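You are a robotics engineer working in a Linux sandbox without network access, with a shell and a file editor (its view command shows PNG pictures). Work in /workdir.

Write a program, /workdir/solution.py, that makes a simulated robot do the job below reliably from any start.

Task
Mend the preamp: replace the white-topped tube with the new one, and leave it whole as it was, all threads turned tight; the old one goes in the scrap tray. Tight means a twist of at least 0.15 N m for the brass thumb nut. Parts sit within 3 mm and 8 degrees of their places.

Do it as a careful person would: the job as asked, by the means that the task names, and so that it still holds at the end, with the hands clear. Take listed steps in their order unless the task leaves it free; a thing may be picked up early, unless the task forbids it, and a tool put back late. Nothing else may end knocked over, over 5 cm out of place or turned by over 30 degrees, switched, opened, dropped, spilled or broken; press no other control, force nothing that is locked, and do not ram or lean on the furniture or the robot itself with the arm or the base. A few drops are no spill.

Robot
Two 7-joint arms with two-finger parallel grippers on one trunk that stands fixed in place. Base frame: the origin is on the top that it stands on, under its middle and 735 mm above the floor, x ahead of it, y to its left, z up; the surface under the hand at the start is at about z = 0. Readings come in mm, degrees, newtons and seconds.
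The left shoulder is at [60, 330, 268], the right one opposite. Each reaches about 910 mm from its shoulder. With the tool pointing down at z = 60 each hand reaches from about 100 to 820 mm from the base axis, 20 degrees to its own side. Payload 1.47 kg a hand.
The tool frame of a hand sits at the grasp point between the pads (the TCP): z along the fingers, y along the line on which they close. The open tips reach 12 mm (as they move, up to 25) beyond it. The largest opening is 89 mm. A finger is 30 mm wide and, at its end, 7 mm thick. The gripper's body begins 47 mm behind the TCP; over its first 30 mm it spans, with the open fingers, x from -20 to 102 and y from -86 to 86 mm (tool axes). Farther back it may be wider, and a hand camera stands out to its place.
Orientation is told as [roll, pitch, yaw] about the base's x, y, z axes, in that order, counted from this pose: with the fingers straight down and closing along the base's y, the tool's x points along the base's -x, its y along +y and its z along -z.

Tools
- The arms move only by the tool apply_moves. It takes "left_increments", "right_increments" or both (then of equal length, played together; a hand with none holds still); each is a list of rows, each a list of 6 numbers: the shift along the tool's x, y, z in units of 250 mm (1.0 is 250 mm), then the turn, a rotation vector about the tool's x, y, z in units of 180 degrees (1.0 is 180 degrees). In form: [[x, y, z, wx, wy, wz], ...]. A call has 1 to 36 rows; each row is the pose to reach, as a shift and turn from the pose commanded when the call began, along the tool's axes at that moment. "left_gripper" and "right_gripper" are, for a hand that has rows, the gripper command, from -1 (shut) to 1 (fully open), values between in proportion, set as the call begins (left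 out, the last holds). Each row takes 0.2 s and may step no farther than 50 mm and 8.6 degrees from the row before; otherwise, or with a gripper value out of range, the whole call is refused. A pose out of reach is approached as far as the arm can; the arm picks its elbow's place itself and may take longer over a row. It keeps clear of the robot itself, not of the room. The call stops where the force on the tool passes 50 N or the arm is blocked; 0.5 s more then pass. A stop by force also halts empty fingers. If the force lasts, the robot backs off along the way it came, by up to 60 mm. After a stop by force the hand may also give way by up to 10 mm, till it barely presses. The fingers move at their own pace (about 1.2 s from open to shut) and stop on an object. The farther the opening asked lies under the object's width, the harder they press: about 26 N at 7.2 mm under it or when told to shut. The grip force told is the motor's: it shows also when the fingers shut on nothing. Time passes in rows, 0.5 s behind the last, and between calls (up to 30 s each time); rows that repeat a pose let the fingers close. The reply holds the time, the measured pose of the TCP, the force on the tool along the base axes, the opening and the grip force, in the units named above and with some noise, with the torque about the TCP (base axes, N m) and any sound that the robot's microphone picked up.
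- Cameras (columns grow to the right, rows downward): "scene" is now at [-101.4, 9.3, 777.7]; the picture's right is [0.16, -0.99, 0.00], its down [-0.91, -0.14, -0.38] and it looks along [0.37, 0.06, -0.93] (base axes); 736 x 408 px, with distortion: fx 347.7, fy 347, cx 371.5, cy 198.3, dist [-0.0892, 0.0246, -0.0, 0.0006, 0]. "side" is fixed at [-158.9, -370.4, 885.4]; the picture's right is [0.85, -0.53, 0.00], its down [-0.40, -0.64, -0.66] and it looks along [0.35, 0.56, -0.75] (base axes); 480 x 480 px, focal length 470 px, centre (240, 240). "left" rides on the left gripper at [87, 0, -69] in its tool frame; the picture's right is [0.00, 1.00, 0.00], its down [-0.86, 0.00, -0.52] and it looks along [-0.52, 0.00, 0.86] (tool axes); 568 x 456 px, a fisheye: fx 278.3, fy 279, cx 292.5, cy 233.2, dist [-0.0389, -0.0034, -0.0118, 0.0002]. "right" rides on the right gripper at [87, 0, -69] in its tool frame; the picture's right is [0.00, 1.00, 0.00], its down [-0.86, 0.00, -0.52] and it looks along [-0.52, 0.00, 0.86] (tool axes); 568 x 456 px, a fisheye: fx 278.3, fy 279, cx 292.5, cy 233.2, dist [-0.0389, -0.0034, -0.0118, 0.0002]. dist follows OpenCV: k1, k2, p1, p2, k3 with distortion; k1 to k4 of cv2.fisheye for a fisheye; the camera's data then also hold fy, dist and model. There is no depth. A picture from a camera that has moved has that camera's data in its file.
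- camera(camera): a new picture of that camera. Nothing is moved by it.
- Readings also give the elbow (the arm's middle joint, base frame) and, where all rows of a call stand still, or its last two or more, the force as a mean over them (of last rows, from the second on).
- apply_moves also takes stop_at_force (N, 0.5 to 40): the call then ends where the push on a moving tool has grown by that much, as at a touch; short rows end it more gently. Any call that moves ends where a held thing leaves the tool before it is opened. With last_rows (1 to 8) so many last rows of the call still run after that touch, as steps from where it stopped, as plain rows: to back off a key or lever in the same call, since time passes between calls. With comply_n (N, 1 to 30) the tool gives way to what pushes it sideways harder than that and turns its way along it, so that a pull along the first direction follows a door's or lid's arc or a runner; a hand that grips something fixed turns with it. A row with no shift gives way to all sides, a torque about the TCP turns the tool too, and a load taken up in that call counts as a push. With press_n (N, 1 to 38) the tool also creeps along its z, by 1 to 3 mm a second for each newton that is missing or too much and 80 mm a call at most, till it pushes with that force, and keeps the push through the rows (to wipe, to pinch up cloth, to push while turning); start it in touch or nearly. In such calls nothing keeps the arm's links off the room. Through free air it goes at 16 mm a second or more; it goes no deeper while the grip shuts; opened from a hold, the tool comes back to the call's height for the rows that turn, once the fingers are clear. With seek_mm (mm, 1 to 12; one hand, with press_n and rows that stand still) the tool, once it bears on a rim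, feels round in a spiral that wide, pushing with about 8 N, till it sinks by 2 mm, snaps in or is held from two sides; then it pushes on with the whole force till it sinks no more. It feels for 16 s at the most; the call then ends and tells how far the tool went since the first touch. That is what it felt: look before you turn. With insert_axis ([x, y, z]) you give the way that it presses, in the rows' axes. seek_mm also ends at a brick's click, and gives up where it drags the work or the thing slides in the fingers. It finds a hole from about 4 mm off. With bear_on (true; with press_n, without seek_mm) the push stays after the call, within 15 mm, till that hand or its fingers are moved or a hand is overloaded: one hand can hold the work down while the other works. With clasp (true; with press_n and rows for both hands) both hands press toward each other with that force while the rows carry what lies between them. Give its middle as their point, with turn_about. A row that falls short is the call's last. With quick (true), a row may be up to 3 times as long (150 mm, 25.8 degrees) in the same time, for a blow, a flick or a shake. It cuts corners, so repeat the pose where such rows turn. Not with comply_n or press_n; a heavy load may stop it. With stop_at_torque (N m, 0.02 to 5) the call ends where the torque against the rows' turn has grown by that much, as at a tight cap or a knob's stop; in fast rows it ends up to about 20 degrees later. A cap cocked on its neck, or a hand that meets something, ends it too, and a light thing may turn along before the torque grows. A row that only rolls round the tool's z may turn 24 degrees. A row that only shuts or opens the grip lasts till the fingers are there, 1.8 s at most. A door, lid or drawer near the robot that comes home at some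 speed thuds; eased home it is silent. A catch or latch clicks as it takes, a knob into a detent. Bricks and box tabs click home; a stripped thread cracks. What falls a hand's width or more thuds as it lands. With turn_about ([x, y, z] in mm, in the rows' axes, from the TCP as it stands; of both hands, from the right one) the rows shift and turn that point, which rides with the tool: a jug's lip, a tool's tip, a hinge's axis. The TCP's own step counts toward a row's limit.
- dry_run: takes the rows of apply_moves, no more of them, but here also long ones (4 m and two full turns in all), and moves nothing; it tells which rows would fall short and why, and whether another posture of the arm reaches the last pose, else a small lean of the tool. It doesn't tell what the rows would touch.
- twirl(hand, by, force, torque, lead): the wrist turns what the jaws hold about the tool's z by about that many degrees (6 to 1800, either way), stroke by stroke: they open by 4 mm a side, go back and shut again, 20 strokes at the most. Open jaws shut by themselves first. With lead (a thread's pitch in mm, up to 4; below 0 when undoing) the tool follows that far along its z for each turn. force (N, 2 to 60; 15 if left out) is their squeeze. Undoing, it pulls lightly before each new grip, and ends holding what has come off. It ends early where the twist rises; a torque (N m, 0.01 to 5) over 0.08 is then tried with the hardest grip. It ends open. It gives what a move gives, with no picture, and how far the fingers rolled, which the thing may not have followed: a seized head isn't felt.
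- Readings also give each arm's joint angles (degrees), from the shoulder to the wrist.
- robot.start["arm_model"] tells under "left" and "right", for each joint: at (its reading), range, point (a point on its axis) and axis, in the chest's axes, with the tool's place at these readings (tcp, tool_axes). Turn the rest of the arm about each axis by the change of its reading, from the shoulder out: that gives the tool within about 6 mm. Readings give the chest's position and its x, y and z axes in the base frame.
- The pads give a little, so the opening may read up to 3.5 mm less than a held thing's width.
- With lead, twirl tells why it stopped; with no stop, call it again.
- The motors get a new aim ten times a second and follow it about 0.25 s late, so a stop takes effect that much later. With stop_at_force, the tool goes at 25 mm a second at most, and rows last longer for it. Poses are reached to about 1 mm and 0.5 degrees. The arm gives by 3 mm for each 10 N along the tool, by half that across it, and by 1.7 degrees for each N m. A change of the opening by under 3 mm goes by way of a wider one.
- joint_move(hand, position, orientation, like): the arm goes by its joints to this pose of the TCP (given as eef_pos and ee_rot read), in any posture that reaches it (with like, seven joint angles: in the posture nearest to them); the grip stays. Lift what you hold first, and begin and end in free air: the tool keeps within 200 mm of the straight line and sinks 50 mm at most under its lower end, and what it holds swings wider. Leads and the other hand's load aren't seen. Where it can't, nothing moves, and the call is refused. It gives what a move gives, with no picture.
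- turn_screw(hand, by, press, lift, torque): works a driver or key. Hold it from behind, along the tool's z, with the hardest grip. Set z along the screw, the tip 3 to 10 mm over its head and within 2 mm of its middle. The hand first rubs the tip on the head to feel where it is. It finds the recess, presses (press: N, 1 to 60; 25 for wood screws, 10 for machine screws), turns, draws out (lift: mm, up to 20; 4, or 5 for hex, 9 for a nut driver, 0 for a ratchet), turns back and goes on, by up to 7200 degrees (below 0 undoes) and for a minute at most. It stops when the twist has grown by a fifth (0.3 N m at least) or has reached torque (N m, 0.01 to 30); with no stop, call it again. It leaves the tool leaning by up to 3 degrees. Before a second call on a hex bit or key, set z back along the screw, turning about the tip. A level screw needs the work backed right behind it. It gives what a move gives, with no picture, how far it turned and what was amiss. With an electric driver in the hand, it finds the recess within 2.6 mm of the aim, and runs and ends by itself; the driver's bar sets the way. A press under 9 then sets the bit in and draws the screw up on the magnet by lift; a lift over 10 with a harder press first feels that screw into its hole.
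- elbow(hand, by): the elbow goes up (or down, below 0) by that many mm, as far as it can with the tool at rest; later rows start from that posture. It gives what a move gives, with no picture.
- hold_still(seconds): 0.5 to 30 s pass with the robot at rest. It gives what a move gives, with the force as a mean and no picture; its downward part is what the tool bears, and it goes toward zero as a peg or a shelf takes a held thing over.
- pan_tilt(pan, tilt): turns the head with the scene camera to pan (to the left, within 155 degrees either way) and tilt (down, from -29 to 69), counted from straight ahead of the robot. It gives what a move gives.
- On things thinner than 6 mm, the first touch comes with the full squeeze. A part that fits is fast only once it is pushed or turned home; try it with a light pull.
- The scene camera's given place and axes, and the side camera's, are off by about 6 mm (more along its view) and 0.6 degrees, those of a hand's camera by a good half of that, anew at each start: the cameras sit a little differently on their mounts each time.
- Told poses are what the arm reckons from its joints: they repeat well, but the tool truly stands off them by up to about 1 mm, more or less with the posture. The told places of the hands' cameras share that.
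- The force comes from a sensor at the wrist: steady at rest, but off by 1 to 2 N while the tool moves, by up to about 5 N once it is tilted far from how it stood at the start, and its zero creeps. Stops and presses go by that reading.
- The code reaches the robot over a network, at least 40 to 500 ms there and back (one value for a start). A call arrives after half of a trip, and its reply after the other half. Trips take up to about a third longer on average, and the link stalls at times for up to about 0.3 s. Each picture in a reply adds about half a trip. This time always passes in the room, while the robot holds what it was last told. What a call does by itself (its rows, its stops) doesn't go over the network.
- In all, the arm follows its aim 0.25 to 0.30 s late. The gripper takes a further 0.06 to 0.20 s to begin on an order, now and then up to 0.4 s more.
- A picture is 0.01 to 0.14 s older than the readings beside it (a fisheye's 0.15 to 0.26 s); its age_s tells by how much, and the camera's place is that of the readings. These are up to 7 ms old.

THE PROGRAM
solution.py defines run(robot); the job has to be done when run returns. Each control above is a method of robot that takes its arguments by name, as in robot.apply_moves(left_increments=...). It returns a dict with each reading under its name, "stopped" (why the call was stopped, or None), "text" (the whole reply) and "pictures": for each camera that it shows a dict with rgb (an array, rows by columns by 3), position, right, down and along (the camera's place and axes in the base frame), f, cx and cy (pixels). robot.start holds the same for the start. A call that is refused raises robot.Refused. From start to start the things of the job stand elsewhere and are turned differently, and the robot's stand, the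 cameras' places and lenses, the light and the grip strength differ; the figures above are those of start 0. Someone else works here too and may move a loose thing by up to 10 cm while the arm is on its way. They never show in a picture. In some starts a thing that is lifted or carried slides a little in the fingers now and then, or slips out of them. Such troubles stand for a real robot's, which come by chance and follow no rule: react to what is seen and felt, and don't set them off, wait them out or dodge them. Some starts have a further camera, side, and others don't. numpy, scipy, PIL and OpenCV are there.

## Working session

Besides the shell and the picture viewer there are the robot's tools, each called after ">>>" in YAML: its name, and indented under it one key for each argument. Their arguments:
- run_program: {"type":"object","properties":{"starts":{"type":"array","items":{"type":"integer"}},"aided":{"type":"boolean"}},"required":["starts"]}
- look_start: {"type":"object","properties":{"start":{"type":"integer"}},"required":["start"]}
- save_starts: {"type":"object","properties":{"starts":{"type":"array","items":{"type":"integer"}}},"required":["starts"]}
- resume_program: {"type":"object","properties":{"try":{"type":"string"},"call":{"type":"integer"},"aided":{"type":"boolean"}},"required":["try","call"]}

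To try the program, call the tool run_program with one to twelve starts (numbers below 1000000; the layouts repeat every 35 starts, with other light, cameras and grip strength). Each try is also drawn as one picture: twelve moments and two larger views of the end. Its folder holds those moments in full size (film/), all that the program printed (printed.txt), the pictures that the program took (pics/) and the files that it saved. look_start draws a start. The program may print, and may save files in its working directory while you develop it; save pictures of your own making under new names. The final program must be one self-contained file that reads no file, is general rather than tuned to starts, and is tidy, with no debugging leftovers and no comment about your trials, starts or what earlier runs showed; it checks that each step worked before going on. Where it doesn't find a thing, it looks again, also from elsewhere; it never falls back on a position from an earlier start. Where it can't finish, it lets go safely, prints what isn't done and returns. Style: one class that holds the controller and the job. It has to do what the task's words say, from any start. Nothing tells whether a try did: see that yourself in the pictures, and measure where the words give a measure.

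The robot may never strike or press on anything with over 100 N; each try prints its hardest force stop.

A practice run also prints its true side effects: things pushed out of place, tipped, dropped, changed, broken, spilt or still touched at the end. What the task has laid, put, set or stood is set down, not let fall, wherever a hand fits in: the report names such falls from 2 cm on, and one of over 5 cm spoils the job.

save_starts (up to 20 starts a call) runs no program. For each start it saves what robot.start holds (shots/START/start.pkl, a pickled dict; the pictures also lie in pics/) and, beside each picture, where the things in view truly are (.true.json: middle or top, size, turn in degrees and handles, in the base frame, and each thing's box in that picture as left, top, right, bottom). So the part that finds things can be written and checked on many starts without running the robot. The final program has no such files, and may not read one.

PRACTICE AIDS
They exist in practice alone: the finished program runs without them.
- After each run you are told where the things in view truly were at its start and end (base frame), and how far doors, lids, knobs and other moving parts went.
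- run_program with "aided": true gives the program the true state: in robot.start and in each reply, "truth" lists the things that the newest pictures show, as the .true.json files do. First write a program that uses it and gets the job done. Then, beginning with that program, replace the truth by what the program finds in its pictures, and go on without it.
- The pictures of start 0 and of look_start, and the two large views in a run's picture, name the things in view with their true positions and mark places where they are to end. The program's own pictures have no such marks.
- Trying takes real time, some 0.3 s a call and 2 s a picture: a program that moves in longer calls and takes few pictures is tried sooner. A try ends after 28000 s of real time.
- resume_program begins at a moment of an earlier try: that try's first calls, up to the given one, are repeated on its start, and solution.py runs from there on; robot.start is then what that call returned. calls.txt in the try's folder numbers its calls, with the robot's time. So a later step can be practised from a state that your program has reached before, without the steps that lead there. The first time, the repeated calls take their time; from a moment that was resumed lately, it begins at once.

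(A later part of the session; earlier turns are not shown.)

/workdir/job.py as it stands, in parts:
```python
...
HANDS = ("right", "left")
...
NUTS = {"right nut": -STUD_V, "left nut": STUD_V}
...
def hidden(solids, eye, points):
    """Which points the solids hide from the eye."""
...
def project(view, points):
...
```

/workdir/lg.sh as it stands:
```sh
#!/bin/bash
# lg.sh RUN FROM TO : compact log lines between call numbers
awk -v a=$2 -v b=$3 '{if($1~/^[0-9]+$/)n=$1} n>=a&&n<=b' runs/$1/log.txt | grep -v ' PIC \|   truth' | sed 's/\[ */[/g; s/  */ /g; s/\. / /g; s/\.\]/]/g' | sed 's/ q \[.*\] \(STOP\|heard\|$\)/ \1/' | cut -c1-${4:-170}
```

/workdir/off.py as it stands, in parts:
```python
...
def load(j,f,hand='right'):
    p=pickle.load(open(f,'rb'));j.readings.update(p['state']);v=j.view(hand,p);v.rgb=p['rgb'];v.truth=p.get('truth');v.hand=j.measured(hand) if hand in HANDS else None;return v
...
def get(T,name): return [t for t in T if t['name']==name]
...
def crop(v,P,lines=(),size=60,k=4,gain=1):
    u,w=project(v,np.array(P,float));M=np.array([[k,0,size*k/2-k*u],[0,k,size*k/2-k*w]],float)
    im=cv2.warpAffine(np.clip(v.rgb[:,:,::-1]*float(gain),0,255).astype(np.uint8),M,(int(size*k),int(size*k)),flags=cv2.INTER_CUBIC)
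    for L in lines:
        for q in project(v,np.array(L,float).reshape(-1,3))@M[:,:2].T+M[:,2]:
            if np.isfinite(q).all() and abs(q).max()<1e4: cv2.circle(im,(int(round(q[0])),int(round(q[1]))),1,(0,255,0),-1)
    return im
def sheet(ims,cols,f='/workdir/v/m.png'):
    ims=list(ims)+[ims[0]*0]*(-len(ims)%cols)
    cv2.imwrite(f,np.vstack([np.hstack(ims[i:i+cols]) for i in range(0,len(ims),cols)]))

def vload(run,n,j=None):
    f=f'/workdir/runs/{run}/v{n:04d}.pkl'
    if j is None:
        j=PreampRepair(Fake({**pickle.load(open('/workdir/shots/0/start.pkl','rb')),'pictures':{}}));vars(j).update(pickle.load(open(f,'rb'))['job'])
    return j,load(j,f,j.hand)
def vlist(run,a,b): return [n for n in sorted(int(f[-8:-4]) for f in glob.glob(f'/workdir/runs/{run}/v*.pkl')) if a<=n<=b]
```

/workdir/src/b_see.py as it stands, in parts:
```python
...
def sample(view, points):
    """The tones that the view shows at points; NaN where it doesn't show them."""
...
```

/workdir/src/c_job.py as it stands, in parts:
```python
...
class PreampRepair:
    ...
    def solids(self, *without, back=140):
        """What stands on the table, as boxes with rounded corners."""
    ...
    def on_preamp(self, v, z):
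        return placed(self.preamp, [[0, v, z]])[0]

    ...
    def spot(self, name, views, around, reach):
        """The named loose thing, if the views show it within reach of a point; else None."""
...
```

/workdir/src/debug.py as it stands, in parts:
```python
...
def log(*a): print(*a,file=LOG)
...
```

```bash
cd /workdir; ./lg.sh 042_start19 818 842 175 | grep -v '^[0-9]* t[0-9]* r 1 \[' | cut -c1-175; echo; ./lg.sh 042_start6 160 200 175 | grep -v '^[0-9]* t[0-9]* r 1 \[' ; echo;  ./lg.sh 042_start19 375 395 175 | grep -v '^[0-9]* t[0-9]* r 1 \['
```

```text
 = spot_nut None
 = spot_nut {centre=[274.13, 109.13, 47.0] axis=[0.0, 0.0, 1.0] tilt=0.0 score=0.75}
820 t1438 r 1 {'gripper': -0.1} [277.9 53.6 237.8] [0 0 90] F [0.2 1.4 1.1] Mz 0.0 w 40.0 
821 t1443 r 22 [261.4 100.1 173 ] [-19 6 -138] F [0.1 1.3 0.9] Mz 0.04 w 40.0 
822 t1446 r 12 [277 98.6 141.5] [-0 25 -75] F [0.1 1.1 1.2] Mz 0.04 w 40.0 
825 t1451 r 15 {'stop_at_force': 8} [277.5 98.3 71.6] [-0 25 -75] F [0.2 1.2 1.2] Mz 0.06 w 40.0 
826 t1453 r 7 {'stop_at_force': 3} [275.9 103.8 71.8] [-0 25 -75] F [0.8 -0.7 1.7] Mz 0.08 w 40.0 
827 t1455 r 1 {'gripper': -1.0} [277.4 102.4 71.8] [-0 25 -75] F [2.5 -2.9 1.9] Mz 0.09 w 24.0 
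828 t1457 r 6 [275.9 102 86.2] [-0 25 -75] F [1.2 -3.2 -1.6] Mz 0.13 w 24.0 
829 t1458 r 4 [275.6 100.9 140 ] [-0 25 -75] F [1.1 -8.2 -1.2] Mz 0.17 w 23.2 
830 t1460 r 2 [275.8 101.2 140.1] [0 25 -75] F [0.9 -14.1 -1.1] Mz 0.25 w 23.2 
 nuts []
!! the arm fell short
832 t1463 r 11 [288.7 47.2 111.9] [1 25 -30] F [0.9 1.4 0.7] Mz 0.1 w 23.2 
833 t1464 r 2 [289.4 39.3 110.8] [-0 25 -30] F [0.2 0.9 0.5] Mz 0.05 w 23.2 
834 t1468 r 13 {'stop_at_force': 5} [289.8 39.8 47.1] [-0 25 -30] F [0.7 1.4 0.6] Mz 0.1 w 23.2 
835 t1469 r 10 {'stop_at_force': 4} [289.4 40.2 42.2] [-0 25 -30] F [0.5 1.3 1.2] Mz 0.09 w 23.2 STOP stopped in row 5 (right hand): the force on the tool changed by as much a
836 t1470 r 1 {'gripper': -0.21} [289.4 40.2 42.2] [-0 25 -30] F [0.6 1.3 1.1] Mz 0.09 w 35.2 
837 t1472 r 5 [289.2 39.6 112.6] [-0 25 -30] F [0.6 0.9 1 ] Mz 0.06 w 35.2 
838 t1474 r 5 [289.8 39.5 182.2] [-0 25 -30] F [0.2 1.2 1.2] Mz 0.07 w 35.2 
840 t1476 r 1 {'gripper': 1.0} [289.8 39.6 182 ] [-0 25 -30] F [-0.1 1.2 1.1] Mz 0.06 w 88.8 
841 t1480 r 18 [361.1 -30.7 366.3] [-0 0 -135] F [0.2 1.4 0.9] Mz 0.0 w 88.8 
842 t1482 r J [360.2 -30 365.9] [-0 0 -135] F [-0.2 1.3 1 ] Mz 0.0 w 88.8 
## take after call 842 04:28:18

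160 t285 r 22 [225 84.8 186.3] [-6 -5 162] F [0.5 -0.2 -0.2] Mz 0.0 w 39.9 
161 t289 r 17 [222.1 42.4 140.1] [0 -12 105] F [0 -0.5 -0.3] Mz -0.01 w 39.9 
 = climb [221.66, 50.43, 46.62] 0.83
164 t293 r 15 {'stop_at_force': 8} [223.4 42.5 69.4] [0 -12 105] F [0.3 -0.5 -0.7] Mz 0.0 w 39.9 
165 t296 r 7 {'stop_at_force': 3} [221.9 48.3 69.4] [-0 -12 105] F [0.4 -0.6 -0.3] Mz 0.0 w 39.9 
166 t297 r 1 {'gripper': -1.0} [221.9 48.3 69.3] [-0 -12 105] F [0.4 -0.5 -0.5] Mz 0.0 w 23.9 
167 t299 r 6 [222.4 47.8 85.6] [-0 -12 105] F [0.4 0.2 -0.7] Mz 0.01 w 23.9 
168 t300 r 4 [221.7 48.6 139.9] [0 -12 105] F [0.4 0.2 -0.9] Mz 0.0 w 23.9 
170 t302 r 6 [235.8 -10.2 108.4] [-0 -12 105] F [0.7 -0.3 -0.8] Mz 0.01 w 23.9 
171 t306 r 13 {'stop_at_force': 5} [236.1 -10.5 45.3] [-0 -12 105] F [0.2 0 -0.7] Mz -0.01 w 23.9 
172 t307 r 10 {'stop_at_force': 4} [235.8 -9.8 39.4] [-0 -12 105] F [0.6 0 0.1] Mz 0.02 w 23.9 STOP stopped in row 5 (right hand): the force on the tool changed by as much as 
173 t309 r 1 {'gripper': -0.19} [235.8 -9.9 39.3] [-0 -12 105] F [0.7 0.1 -0.1] Mz 0.02 w 36.1 
174 t310 r 5 [235.5 -10.4 109.4] [-0 -12 105] F [0.6 -0.3 -0.4] Mz 0.01 w 36.1 
176 t312 r 1 {'gripper': 1.0} [235.5 -10.3 109.3] [0 -12 105] F [0.6 -0.6 -0.3] Mz 0.01 w 88.9 
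177 t314 r 4 [258.8 -94.5 115.9] [0 0 105] F [0.1 0.2 -0.1] Mz 0.0 w 88.9 
181 t320 r 22 [290.9 7.9 123.7] [0 -0 -172] F [-0.1 -0.5 -0.5] Mz 0.0 w 88.9 
182 t323 r 11 [298.3 55.9 116.8] [0 -0 -135] F [0.2 -0.1 -0.3] Mz 0.0 w 88.9 
186 t329 r 22 [148.1 -31.1 180.2] [0 -0 15] F [0.2 -0.1 -0.4] Mz 0.0 w 88.9 
187 t331 r 3 [147.7 -30.7 116.2] [0 0 15] F [0.2 -0.3 -0.3] Mz -0.01 w 88.9 
 = spot_nut {centre=[235.05, -8.21, 16.72] axis=[0.0, 0.0, 1.0] tilt=0.0 score=0.97}
191 t335 r 1 {'gripper': -0.1} [148 -30.8 116.2] [0 0 15] F [-0.2 -0.2 -0.2] Mz 0.0 w 39.9 
192 t340 r 22 [205.2 -13.2 141.3] [-0 -0 -138] F [0.1 -0.5 -0.3] Mz -0.01 w 39.9 
193 t343 r 12 [235.3 -8.3 108.3] [0 -0 150] F [0.4 -0.2 -0.8] Mz 0.0 w 39.9 
 = climb [235.05, -7.84, 16.72] 0.81
196 t348 r 15 {'stop_at_force': 8} [235 -7.7 37.4] [0 -0 150] F [0.4 -0.4 -0.1] Mz 0.0 w 39.9 
197 t350 r 1 {'gripper': -1.0} [235 -7.7 37.3] [0 -0 150] F [0.4 -0.1 -0.1] Mz 0.0 w 0.0 
!! the fingers missed the left nut
198 t351 r 5 [234.7 -7.7 107.9] [0 -0 150] F [0.7 -0.3 -0.6] Mz -0.01 w 0.0 
199 t352 r J {'by': 200} [234.7 -7.6 107.8] [0 -0 150] F [0.5 -0.4 -0.4] Mz -0.01 w 0.0 

377 t668 r 22 [347.4 -78.4 124.9] [-0 0 172] F [0.3 0.8 0.3] Mz 0.0 w 88.4 
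378 t670 r 3 [346.8 -85.8 126.5] [-0 -0 165] F [0.2 0.6 0.3] Mz 0.0 w 88.4 
382 t675 r 14 [284.9 -162.9 106.1] [0 0 75] F [0.4 0.7 0.1] Mz 0.0 w 88.4 
 = spot_nut {centre=[308.72, -74.85, 6.5] axis=[0.0, 0.0, -1.0] tilt=180.0 score=0.84}
386 t679 r 1 {'gripper': -0.1} [285 -162.7 106.1] [0 -0 75] F [0.2 0.7 0.2] Mz 0.0 w 40.0 
387 t683 r 15 [306 -65 100.2] [-0 45 105] F [0.2 0.5 0.3] Mz -0.06 w 40.0 
 = climb [308.66, -73.73, 6.5] 0.75
390 t687 r 14 {'stop_at_force': 8} [306.2 -64.5 30.8] [-0 45 105] F [0.4 1 0.6] Mz -0.09 w 40.0 
391 t689 r 1 {'gripper': -1.0} [306.1 -64.4 30.8] [-0 45 105] F [0.3 1.5 1 ] Mz -0.09 w 0.0 STOP stopped in row 1 (right hand): the held thing left the tool; the commanded pos
!! the fingers missed the left nut
392 t691 r 5 [305.7 -64 100.7] [-0 45 105] F [0.3 0.8 0.3] Mz -0.08 w 0.0 
394 t693 r 1 {'gripper': 1.0} [305.8 -63.9 100.4] [-0 45 105] F [0.4 0.9 0.5] Mz -0.09 w 88.8 
395 t698 r 22 [359.7 -28.6 352.5] [1 -1 -140] F [0.4 0.8 0.2] Mz -0.01 w 88.8 
```

```bash
cd /workdir; cat > t21.py <<'E'
from off import *
import sys
run=sys.argv[1];ims=[]
for n in vlist(run,int(sys.argv[2]),int(sys.argv[3])):
    try: j,v=vload(run,n)
    except Exception as e: print(n,e);continue
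    T=[(t['centre'],t.get('tilt')) for t in (v.truth or []) if 'nut' in t['name']]
    print(n,T,[(t['centre'],t['yaw'],t.get('tilt')) for t in (v.truth or []) if 'cage' in t['name']])
    P=np.array(eval(sys.argv[4]),float)
    if np.isfinite(project(v,P)).all():
        im=crop(v,P,[[P]],float(sys.argv[5]) if len(sys.argv)>5 else 200,320/(float(sys.argv[5]) if len(sys.argv)>5 else 200),1.3);cv2.putText(im,str(n),(4,16),0,.5,(0,255,255));ims.append(im)
sheet(ims[:12],4)
E
python3 t21.py 042_start24 461 491 '(318,154,52)'
```

```text
464 [([227.0, 53.0, 16.0], 180), ([340.0, 43.0, 16.0], 0)] [([247.0, 199.0, 81.0], -90.0, 0)]
468 [([227.0, 53.0, 16.0], 180), ([340.0, 43.0, 16.0], 0)] [([247.0, 199.0, 81.0], -90.0, 0)]
473 [([227.0, 53.0, 16.0], 180), ([340.0, 43.0, 16.0], 0)] [([247.0, 199.0, 81.0], -90.0, 0)]
477 [([227.0, 53.0, 16.0], 180), ([340.0, 43.0, 16.0], 0)] [([247.0, 199.0, 81.0], -90.0, 0)]
481 [([227.0, 53.0, 16.0], 180), ([340.0, 43.0, 16.0], 0)] [([247.0, 199.0, 81.0], -90.0, 0)]
485 [([227.0, 53.0, 16.0], 180), ([340.0, 43.0, 16.0], 0)] [([247.0, 199.0, 81.0], -90.0, 0)]
490 [([227.0, 53.0, 16.0], 180), ([340.0, 43.0, 16.0], 0)] [([247.0, 199.0, 81.0], -90.0, 0)]
```

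View /workdir/v/m.png

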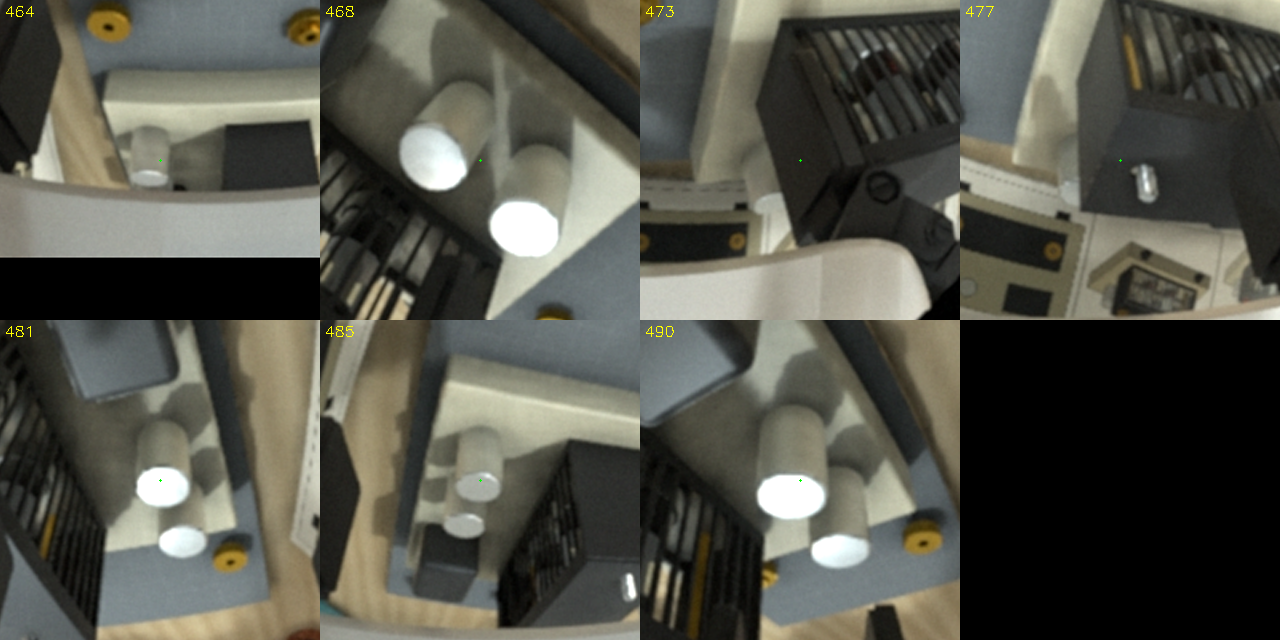

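```bash
cd /workdir; f(){ ./lg.sh $1 $2 $3 200 | grep 'spot_nut\|climb\|!!\|stop_at_force.: [48]\|gripper.: -1' | sed 's/ F \[.*\] Mz [-0-9.]*//; s/STOP.*//' | cut -c1-130; }; f 042_start13 480 704; echo; python3 - <<'E'
import pickle,glob
for run,a,b in (('042_start13',480,704),):
    last=None
    for f in sorted(glob.glob(f'/workdir/runs/{run}/v*.pkl')):
        n=int(f[-8:-4])
        if a<=n<=b:
            p=pickle.load(open(f,'rb'));T=[(t['centre'],t.get('tilt')) for t in p['truth'] if 'nut' in t['name']]
            if T!=last: print(n,T)
            last=T
E
```

```text
 = spot_nut None
 = spot_nut {centre=[116.91, 158.69, 11.87] axis=[-0.91, 0.41, -0.01] tilt=90.62 score=0.4}
 = spot_nut {centre=[116.37, 157.94, 12.26] axis=[-0.96, 0.26, -0.08] tilt=94.38 score=0.71}
 = climb [116.25, 157.56, 12.26] 0.28
517 t849 r 14 {'stop_at_force': 8} [116.4 157.8 33.3] [0 -0 -105] w 25.6 
518 t850 r 1 {'gripper': -1.0} [116.3 157.7 33.3] [0 -0 -105] w 13.2 
525 t865 r 10 {'stop_at_force': 4} [316.4 -0.5 44.2] [0 0 -5] w 12.8 
 = spot_nut {centre=[315.37, -0.09, 21.38] axis=[-0.09, -0.99, -0.1] tilt=95.62 score=0.51}
 = climb [316.43, 0.91, 21.38] 0.26
551 t903 r 14 {'stop_at_force': 8} [316.1 0.9 42.7] [-0 -0 -5] w 26.0 
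552 t905 r 1 {'gripper': -1.0} [316.1 0.9 42.8] [-0 -0 -5] w 13.2 
558 t914 r 10 {'stop_at_force': 4} [316.8 0.2 42.9] [0 -0 -5] w 13.2 
 = spot_nut {centre=[316.53, 0.76, 21.49] axis=[-0.08, -0.99, -0.12] tilt=96.88 score=0.5}
 = climb [317.53, 1.69, 21.49] 0.27
584 t952 r 14 {'stop_at_force': 8} [316.9 1.1 42.2] [-0 -0 -4] w 25.6 
585 t954 r 1 {'gripper': -1.0} [316.8 1.1 42.2] [-0 -0 -4] w 12.8 
591 t964 r 10 {'stop_at_force': 4} [316.9 -0.7 42.4] [0 0 -5] w 12.8 
 = spot_nut {centre=[316.08, -0.44, 21.44] axis=[-0.1, -0.99, -0.11] tilt=96.25 score=0.51}
 = climb [317.33, 0.63, 21.44] 0.26
617 t1001 r 14 {'stop_at_force': 8} [316.7 0.5 42.3] [-0 0 -6] w 26.0 
618 t1002 r 1 {'gripper': -1.0} [316.8 0.5 42.4] [-0 0 -6] w 13.2 
625 t1013 r 10 {'stop_at_force': 4} [317.1 -0.1 42 ] [0 0 -5] w 13.2 
 = spot_nut {centre=[316.39, -0.04, 21.38] axis=[-0.1, -0.99, -0.1] tilt=95.62 score=0.5}
 = climb [317.51, 0.96, 21.38] 0.27
654 t1056 r 14 {'stop_at_force': 8} [317.2 0.4 42.1] [-0 -0 -6] w 26.5 
655 t1057 r 1 {'gripper': -1.0} [317.3 0.6 42.1] [-0 -0 -6] w 13.2 
661 t1067 r 10 {'stop_at_force': 4} [316.9 -0.6 42.2] [0 -0 -5] w 13.2 
 = spot_nut {centre=[316.23, -0.52, 21.32] axis=[-0.1, -0.99, -0.09] tilt=95.0 score=0.52}
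 = climb [317.36, 0.42, 21.32] 0.24
688 t1106 r 14 {'stop_at_force': 8} [316.6 0.1 42.5] [0 0 -6] w 25.6 
689 t1107 r 1 {'gripper': -1.0} [316.6 0.1 42.5] [0 0 -6] w 12.8 
696 t1119 r 10 {'stop_at_force': 4} [316.8 -0.1 42.5] [0 0 -5] w 12.8 
!! the left nut won't lie the right way up

480 [([116.0, 159.0, 12.0], 90), ([340.0, 41.0, 16.0], 0)]
532 [([315.0, 0.0, 21.0], 90), ([340.0, 41.0, 16.0], 0)]
565 [([316.0, 1.0, 21.0], 90), ([340.0, 41.0, 16.0], 0)]
598 [([316.0, 0.0, 21.0], 90), ([340.0, 41.0, 16.0], 0)]
```

```bash
cd /workdir; cat > nl.sh <<'E'
#!/bin/bash
./lg.sh $1 $2 $3 200 | grep 'spot_nut\|spot_cage\|climb\|!!\|stop_at_force.: [48]\|gripper.: -1' | sed 's/ F \[.*\] Mz [-0-9.]*//; s/STOP.*//; s/ t[0-9]* r [0-9]* //; s/{.stop_at_force.: 8}/ sink/; s/{.stop_at_force.: 4}/ put/;s/{.gripper.: -1.0}.* w/ shut/' | cut -c1-110
python3 - $1 $2 $3 <<'P'
import pickle,glob,sys
run,a,b=sys.argv[1],int(sys.argv[2]),int(sys.argv[3]);last=None
for f in sorted(glob.glob(f'/workdir/runs/{run}/v*.pkl')):
    n=int(f[-8:-4])
    if a<=n<=b:
        p=pickle.load(open(f,'rb'));T=str([(t['centre'],t.get('tilt')) for t in p['truth'] if 'nut' in t['name'] or 'cage' in t['name']]).replace('.0','')
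        if T!=last: print(n,T)
        last=T
P
E
chmod +x nl.sh; ./nl.sh 042_start34 847 1062
```

```text
 = spot_nut {centre=[317.7, -98.92, 6.5] axis=[0.0, 0.0, -1.0] tilt=180.0 score=0.84}
 = climb [317.45, -98.61, 6.5] 0.73
873 sink [308.8 -93.7 30.3] [0 45 150] w 40.0 
874 shut 24.9 
881 put [249.2 -17.6 38 ] [0 -35 130] w 24.9 
 = spot_nut {centre=[223.47, 11.6, 15.5] axis=[0.0, 0.0, -1.0] tilt=180.0 score=0.75}
 = climb [224.78, 11.42, 15.5] 0.83
903 sink [229.4 3.2 39.5] [0 45 -60] w 40.3 
904 shut 24.1 
911 put [249.6 -17.7 38.1] [0 -35 130] w 24.1 
 = spot_nut {centre=[237.52, -3.76, 21.44] axis=[-0.57, 0.81, -0.11] tilt=96.25 score=0.68}
 = climb [237.83, -3.7, 21.44] 0.56
939 sink [237.6 -4.1 42.8] [-0 -0 125] w 40.3 
940 shut 23.2 
947 put [285.4 9.9 42.8] [0 0 -155] w 23.2 
 = spot_nut {centre=[286.03, 9.89, 21.38] axis=[-0.89, -0.44, -0.1] tilt=95.62 score=0.56}
 = climb [285.34, 9.71, 21.38] 0.64
976 sink [285.9 10 41.8] [-0 -0 -154] w 39.7 
977 shut 23.2 
983 put [285.1 9.4 42.2] [0 -0 -155] w 23.2 
 = spot_nut {centre=[285.35, 8.94, 21.38] axis=[-0.9, -0.42, -0.1] tilt=95.62 score=0.58}
 = climb [284.29, 9.07, 21.38] 0.64
1011 sink [285.2 9 41.6] [0 0 -155] w 40.0 
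1012 shut 23.2 
1018 put [284.9 9.7 41.8] [0 0 -155] w 23.2 
 = spot_nut {centre=[285.21, 9.22, 21.38] axis=[-0.9, -0.43, -0.1] tilt=95.62 score=0.54}
 = climb [286.15, 9.97, 21.38] 0.27
1046 sink [285.7 10.3 42.6] [0 0 116] w 25.5 
1047 shut 13.3 
1054 put [285.4 10.4 42.4] [-0 0 115] w 13.3 
!! the left nut won't lie the right way up
852 [([244, 200, 81], 0), ([317, -99, 7], 180), ([340, 42, 16], 0)]
888 [([244, 200, 81], 0), ([224, 12, 16], 180), ([340, 42, 16], 0)]
918 [([244, 200, 81], 0), ([237, -3, 21], 90), ([340, 42, 16], 0)]
955 [([244, 200, 81], 0), ([285, 10, 21], 90), ([340, 42, 16], 0)]
991 [([244, 200, 81], 0), ([284, 9, 21], 90), ([340, 42, 16], 0)]
```

```bash
cd /workdir; ./nl.sh 042_start22 620 725 | head -30; python3 t21.py 042_start22 625 662 '(282,228,51)' 90
```

```text
 = spot_nut None
 = spot_nut None
!! the left nut isn't to be seen
 = spot_nut None
 = spot_nut None
 = spot_nut None
 = spot_nut None
!! the left nut isn't to be seen
622 [([231, -3, 51], 0), ([282, 228, 51], 90), ([338, 43, 16], 0)]
626 [([282.0, 228.0, 51.0], 90), ([338.0, 43.0, 16.0], 0)] [([231.0, -3.0, 51.0], -90.0, 0)]
630 [([282.0, 228.0, 51.0], 90), ([338.0, 43.0, 16.0], 0)] [([231.0, -3.0, 51.0], -90.0, 0)]
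634 [([282.0, 228.0, 51.0], 90), ([338.0, 43.0, 16.0], 0)] [([231.0, -3.0, 51.0], -90.0, 0)]
644 [([282.0, 228.0, 51.0], 90), ([338.0, 43.0, 16.0], 0)] [([231.0, -3.0, 51.0], -90.0, 0)]
648 [([282.0, 228.0, 51.0], 90), ([338.0, 43.0, 16.0], 0)] [([231.0, -3.0, 51.0], -90.0, 0)]
653 [([282.0, 228.0, 51.0], 90), ([338.0, 43.0, 16.0], 0)] [([231.0, -3.0, 51.0], -90.0, 0)]
657 [([282.0, 228.0, 51.0], 90), ([338.0, 43.0, 16.0], 0)] [([231.0, -3.0, 51.0], -90.0, 0)]
```

View /workdir/v/m.png

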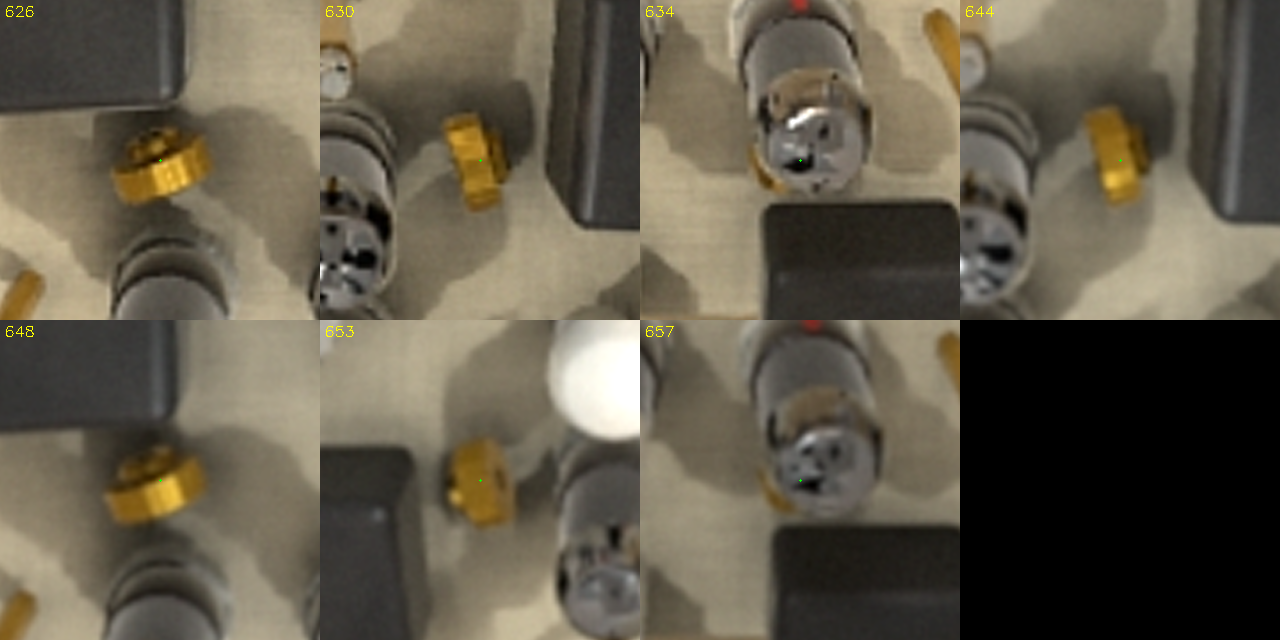

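```bash
cd /workdir; cat > t22.py <<'E'
"nut detection over all logged looks"
from off import *
import sys,re,os
from multiprocessing import Pool
def groups(run):
    G=[];cur=[];fresh=False
    for l in open(f'runs/{run}/log.txt'):
        m=re.match(r'(\d+) PIC (\w+)',l)
        if m:
            if fresh: cur=[];fresh=False
            if m[2] in HANDS: cur.append((int(m[1]),m[2]))
        elif '= spot_nut' in l:
            if not fresh and cur: G.append((run,tuple(cur)))
            fresh=True
        elif l.startswith(('   =','##','@@')) or 'stop_at' in l: fresh=True
    return G
def one(g):
    run,pics=g;j,_=vload(run,pics[-1][0]);V=[load(j,f'runs/{run}/v{n:04d}.pkl',h) for n,h in pics]
    T={tuple(t['centre']):t.get('tilt') for v in V for t in (v.truth or []) if 'nut' in t['name']}
    T={c:t for c,t in T.items() if not any(n in j.fitted and np.linalg.norm(j.on_preamp(NUTS[n],129)-c)<8 for n in NUTS)}
    aim=np.mean([v.hand.position for v in V],0)
    names=[n for n in NUTS if n not in j.fitted and n in j.last_seen]
    if not names: return None
    name=min(names,key=lambda n:np.linalg.norm((j.last_seen[n]-aim)[:2]))
    for n in names:
        if n!=name and n in j.loose: T={c:t for c,t in T.items() if np.linalg.norm((j.last_seen[n]-c)[:2])>8}
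    if len(T)>1: return None
    around=j.last_seen[name];t0=time.process_time()
    f=j.spot(name,V,around,140)
    c,tilt=(np.array(list(T)[0]),list(T.values())[0]) if T else (None,None)
    S=j.solids(name,'tray',back=190)
    seen=0 if c is None else sum(bool(np.isfinite(sample(v,c)).all() and not hidden(S,v.eye,c)) for v in V)
    far=c is None or np.linalg.norm((c-around)[:2])>135
    if f is None: verdict='none' if not far and seen else 'ok-none'
    elif c is None or np.linalg.norm(f.centre-c)>12: verdict='GHOST'
    elif np.linalg.norm((f.centre-c)[:2])>3 or abs(f.tilt-tilt)>25: verdict='off'
    else: verdict='ok'
    return dict(run=run,pics=[n for n,_ in pics],verdict=verdict,c=c,tilt=tilt,seen=seen,near=None if c is None else np.linalg.norm((c-around)[:2]),f=f and (f.centre,round(f.tilt),round(f.score,2)),cpu=time.process_time()-t0)
if __name__=='__main__':
    runs=sorted(os.path.basename(r) for p in sys.argv[1:] for r in glob.glob('runs/'+p+'*'))
    G=[g for r in runs for g in groups(r)]
    with Pool(2) as p: R=[r for r in p.map(one,G,4) if r]
    pickle.dump(R,open('t22.pkl','wb'))
    from collections import Counter
    print(Counter(r['verdict'] for r in R),'cpu',np.mean([r['cpu'] for r in R]).round(1))
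    for r in R:
        if not r['verdict'].startswith('ok'): print(r['run'],r['pics'][0],r['pics'][-1],r['verdict'],'true',r['c'],r['tilt'],'seen',r['seen'],'d',r['near'] and round(r['near']),'got',*(r['f'] or ()))
    print('ok scores',np.percentile([r['f'][2] for r in R if r['verdict']=='ok'],[0,2,5,10,25,50]))
E
time python3 t22.py 042; sed -n 49,94p src/b_see.py; sed -n 312,321p src/b_see.py
```

```text
Counter({'ok': 165, 'none': 29, 'off': 10, 'ok-none': 5, 'GHOST': 3}) cpu 1.4
042_start0 323 331 off true [237. 183.  52.] 140 seen 3 d 18 got [232.58 183.16  49.94] 0 0.36
042_start0 538 551 none true [264. -50.  16.] 180 seen 4 d 2 got
042_start0 604 617 none true [264. -50.  16.] 180 seen 4 d 2 got
042_start1 151 151 off true [177. -12.  16.] 0 seen 1 d 84 got [177.12 -12.67  18.95] 161 0.64
042_start1 525 537 none true [268.  87.  81.] 0 seen 4 d 1 got
042_start1 541 553 none true [268.  87.  81.] 0 seen 4 d 1 got
042_start1 563 576 none true [268.  87.  81.] 0 seen 4 d 1 got
042_start1 591 603 none true [268.  87.  81.] 0 seen 4 d 1 got
042_start1 607 619 none true [268.  87.  81.] 0 seen 4 d 1 got
042_start1 630 643 none true [268.  87.  81.] 0 seen 4 d 1 got
042_start1 657 669 none true [268.  87.  81.] 0 seen 4 d 1 got
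042_start1 673 685 none true [268.  87.  81.] 0 seen 4 d 1 got
042_start1 696 709 none true [268.  87.  81.] 0 seen 4 d 1 got
042_start1 723 735 none true [268.  87.  81.] 0 seen 4 d 1 got
042_start1 739 751 none true [268.  87.  81.] 0 seen 4 d 1 got
042_start1 762 774 none true [268.  87.  81.] 0 seen 4 d 1 got
042_start11 167 176 off true [285. 203.  48.] 36 seen 3 d 1 got [286.09 202.73  51.03] 146 0.79
042_start11 851 859 off true [292. 256.  51.] 55 seen 3 d 4 got [290.1  255.99  51.46] 141 0.42
042_start19 153 161 off true [270. 209. 129.] 0 seen 1 d 47 got [269.9  215.08 135.6 ] 82 0.57
042_start22 490 498 off true [284. 225.  52.] 85 seen 2 d 38 got [280.79 224.    52.13] 48 0.46
042_start22 502 510 off true [284. 225.  52.] 85 seen 2 d 3 got [279.29 223.25  50.13] 27 0.48
042_start22 609 618 none true [282. 228.  51.] 90 seen 2 d 5 got
042_start22 622 634 none true [282. 228.  51.] 90 seen 3 d 5 got
042_start22 644 657 none true [282. 228.  51.] 90 seen 3 d 5 got
042_start22 671 679 none true [282. 228.  51.] 90 seen 3 d 5 got
042_start22 683 696 none true [282. 228.  51.] 90 seen 3 d 5 got
042_start22 707 719 none true [282. 228.  51.] 90 seen 3 d 5 got
042_start22 732 740 none true [282. 228.  51.] 90 seen 3 d 5 got
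042_start22 744 757 none true [282. 228.  51.] 90 seen 3 d 5 got
042_start22 767 779 none true [282. 228.  51.] 90 seen 3 d 5 got
042_start22 794 802 none true [282. 228.  51.] 90 seen 2 d 5 got
042_start22 806 818 none true [282. 228.  51.] 90 seen 3 d 5 got
042_start22 828 841 none true [282. 228.  51.] 90 seen 3 d 5 got
042_start24 408 417 off true [288. 165.  45.] 180 seen 2 d 22 got [288.79 163.97  45.5 ] 0 0.48
042_start24 438 447 GHOST true [286.  43.  16.] 180 seen 3 d 0 got [308.52 123.42  52.38] 0 0.59
042_start24 464 473 GHOST true [227.  53.  16.] 180 seen 3 d 60 got [308.64 124.07  52.5 ] 0 0.57
042_start24 508 517 off true [227.  52.  16.] 180 seen 2 d 166 got [228.79  51.14  16.44] 0 0.72
042_start34 530 534 GHOST true [283. 163.  51.] 90 seen 1 d 42 got [279.12  84.74  21.81] 0 0.41
042_start34 551 563 none true [283. 163.  51.] 90 seen 4 d 1 got
042_start34 568 580 none true [283. 163.  51.] 90 seen 1 d 1 got
042_start34 591 603 none true [283. 163.  51.] 90 seen 1 d 1 got
042_start6 530 538 off true [239. 169.  47.] 20 seen 1 d 22 got [237.86 167.64  50.37] 151 0.55
ok scores [0.35 0.41 0.49 0.51 0.66 0.84]
def sample(view, points):
    """The tones that the view shows at points; NaN where it doesn't show them."""
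    pixels = project(view, points).astype(np.float32)
    flat = pixels.reshape(-1, 2)
    padded = np.pad(flat, ((0, -len(flat) % 512), (0, 0))).reshape(-1, 512, 2)
    tones = cv2.remap(view.tones, padded, None, cv2.INTER_LINEAR, borderValue=(np.nan,) * 3)
    return tones.reshape(-1, 3)[:len(flat)].reshape(pixels.shape[:-1] + (3,))


def lightness(tones):
    return tones[..., 0]


def darkness(tones):
    return -tones[..., 0]


def greyness(tones):
    return -tones[..., 2]


def redness(tones):
    return np.clip((tones[..., 1] - tones[..., 2] - 0.25) / 0.3, 0, 1)


def brassiness(tones):
    """Yellow, or the glare that a nut's face throws back."""
    yellow, glare = (tones[..., 2] - tones[..., 1] - 0.3) / 0.35, (tones[..., 0] - 5.2) / 0.15
    return np.clip(np.maximum(yellow, glare), 0, 1)


def tint(tones):
    """Reddish above zero and greenish below; wood and grey come out alike."""
    return tones[..., 1] - 0.55 * tones[..., 2]


def brownness(view, tones):
    brown = np.clip((tint(tones) - view.cast) / 0.1, -0.5, 1)
    return brown * (tones[..., 1] < 0.6) * (tones[..., 0] < view.level)


def mean_seen(values, prior):
    """The mean over the last axis of what was seen, drawn toward zero where that is little."""
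    return np.nansum(values, -1) / (np.isfinite(values).sum(-1) + prior)


def patch(around, reach, spacing, z=0):
    """A square of points round a spot, as far as it lies over the table."""
    low, high = np.maximum(around[:2] - reach, (50, -450)), np.minimum(around[:2] + reach, (520, 750))
    return grid(*[np.arange(a, max(b, a + 1), spacing) for a, b in zip(low, high)], [z])[:, :, 0]


def free_of(solids, points, room):
    return np.min([distance(solid, points) for solid in solids], 0) > room


real	2m42.927s
user	5m18.258s
sys	0m0.863s
```

```bash
cd /workdir; sed -n 1,48p src/b_see.py; python3 t21.py 042_start0 470 552 '(250,-47,30)' 200
```

```text
# ---------------------------------------------------------------------------------- pictures

def make_view(picture):
    """A picture as three tones (log light, log red over green, log green over blue)."""
    rgb = picture["rgb"].astype(np.float32)
    soft = np.log(cv2.GaussianBlur(rgb, (0, 0), 1.0) + 6)
    light = np.log(cv2.GaussianBlur(rgb, (0, 0), 0.6).mean(2) + 6)
    eye = np.array(picture["position"], float)
    axes = np.array([picture["right"], picture["down"], picture["along"]], float)
    return Record(tones=np.dstack([light, soft[..., 0] - soft[..., 1], soft[..., 1] - soft[..., 2]]),
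                  eye=eye, axes=axes, told=(eye, axes), fisheye=picture.get("model") == "fisheye",
                  focal=np.array([picture["f"], picture.get("fy", picture["f"])], np.float32),
                  middle=np.array([picture["cx"], picture["cy"]], np.float32),
                  dist=[float(k) for k in picture.get("dist", [0] * 5)])


def remount(view, mount):
    """Corrects a hand camera's told place by its shift and turn on the mount."""
    view.eye = view.told[0] + view.tool @ mount[:3]
    view.axes = view.told[1] @ turned(view.tool @ mount[3:], 1).T


def blank_hand(view, hand):
    """Blanks what a hand's camera shows of that hand, and the lens's dark border."""
    blank = np.ones(view.tones.shape[:2], np.uint8)
    cv2.circle(blank, view.middle.astype(int).tolist(), int(view.focal[0] * 1.01), 0, -1)
    fingers, body, _ = hand_shape(hand.opening)
    for part in fingers + body:
        pixels = project(view, hand.position + part @ hand.tool.T)
        cv2.fillConvexPoly(blank, cv2.convexHull(pixels.astype(np.int32)), 1)
    view.tones[cv2.dilate(blank, np.ones((9, 9), np.uint8)) > 0] = np.nan


def project(view, points):
    x, y, z = np.moveaxis(((points - view.eye) @ view.axes.T).astype(np.float32), -1, 0)
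    k = view.dist
    if view.fisheye:
        r = np.hypot(x, y) + 1e-6
        angle = np.minimum(np.arctan2(r, z), 1.3)
        q = angle * angle
        scale = angle * (1 + q * (k[0] + q * (k[1] + q * (k[2] + q * k[3])))) / r
    else:
        z = np.maximum(z, 1)
        q = (x * x + y * y) / (z * z)
        scale = (1 + q * (k[0] + q * (k[1] + q * k[4]))) / z
    return np.stack([x * scale, y * scale], -1) * view.focal + view.middle


471 [([264.0, -51.0, 16.0], 180), ([289.0, -7.0, 16.0], 0)] [([180.0, -53.0, 51.0], -90.0, 0)]
475 [([264.0, -51.0, 16.0], 180), ([289.0, -7.0, 16.0], 0)] [([180.0, -53.0, 51.0], -90.0, 0)]
480 [([264.0, -51.0, 16.0], 180), ([289.0, -7.0, 16.0], 0)] [([180.0, -53.0, 51.0], -90.0, 0)]
495 [([264.0, -51.0, 16.0], 180), ([289.0, -7.0, 16.0], 0)] [([180.0, -52.0, 51.0], -90.0, 0)]
499 [([264.0, -51.0, 16.0], 180), ([289.0, -7.0, 16.0], 0)] [([180.0, -52.0, 51.0], -90.0, 0)]
503 [([264.0, -51.0, 16.0], 180), ([289.0, -7.0, 16.0], 0)] [([180.0, -52.0, 51.0], -90.0, 0)]
508 [([264.0, -51.0, 16.0], 180), ([289.0, -7.0, 16.0], 0)] [([180.0, -52.0, 51.0], -90.0, 0)]
514 [([264.0, -50.0, 16.0], 180), ([289.0, -7.0, 16.0], 0)] [([217.0, -44.0, 58.0], -90.0, 49)]
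521 [([264.0, -50.0, 16.0], 180), ([289.0, -7.0, 16.0], 0)] [([238.0, -43.0, 46.0], -90.0, 76)]
527 [([264.0, -50.0, 16.0], 180), ([289.0, -7.0, 16.0], 0)] [([231.0, -44.0, 45.0], -94.0, 78)]
538 [([264.0, -50.0, 16.0], 180), ([289.0, -7.0, 16.0], 0)] [([231.0, -44.0, 45.0], -94.0, 78)]
542 [([264.0, -50.0, 16.0], 180), ([289.0, -7.0, 16.0], 0)] [([231.0, -44.0, 45.0], -94.0, 78)]
546 [([264.0, -50.0, 16.0], 180), ([289.0, -7.0, 16.0], 0)] [([231.0, -44.0, 45.0], -94.0, 78)]
551 [([264.0, -50.0, 16.0], 180), ([289.0, -7.0, 16.0], 0)] [([231.0, -44.0, 45.0], -94.0, 78)]
```

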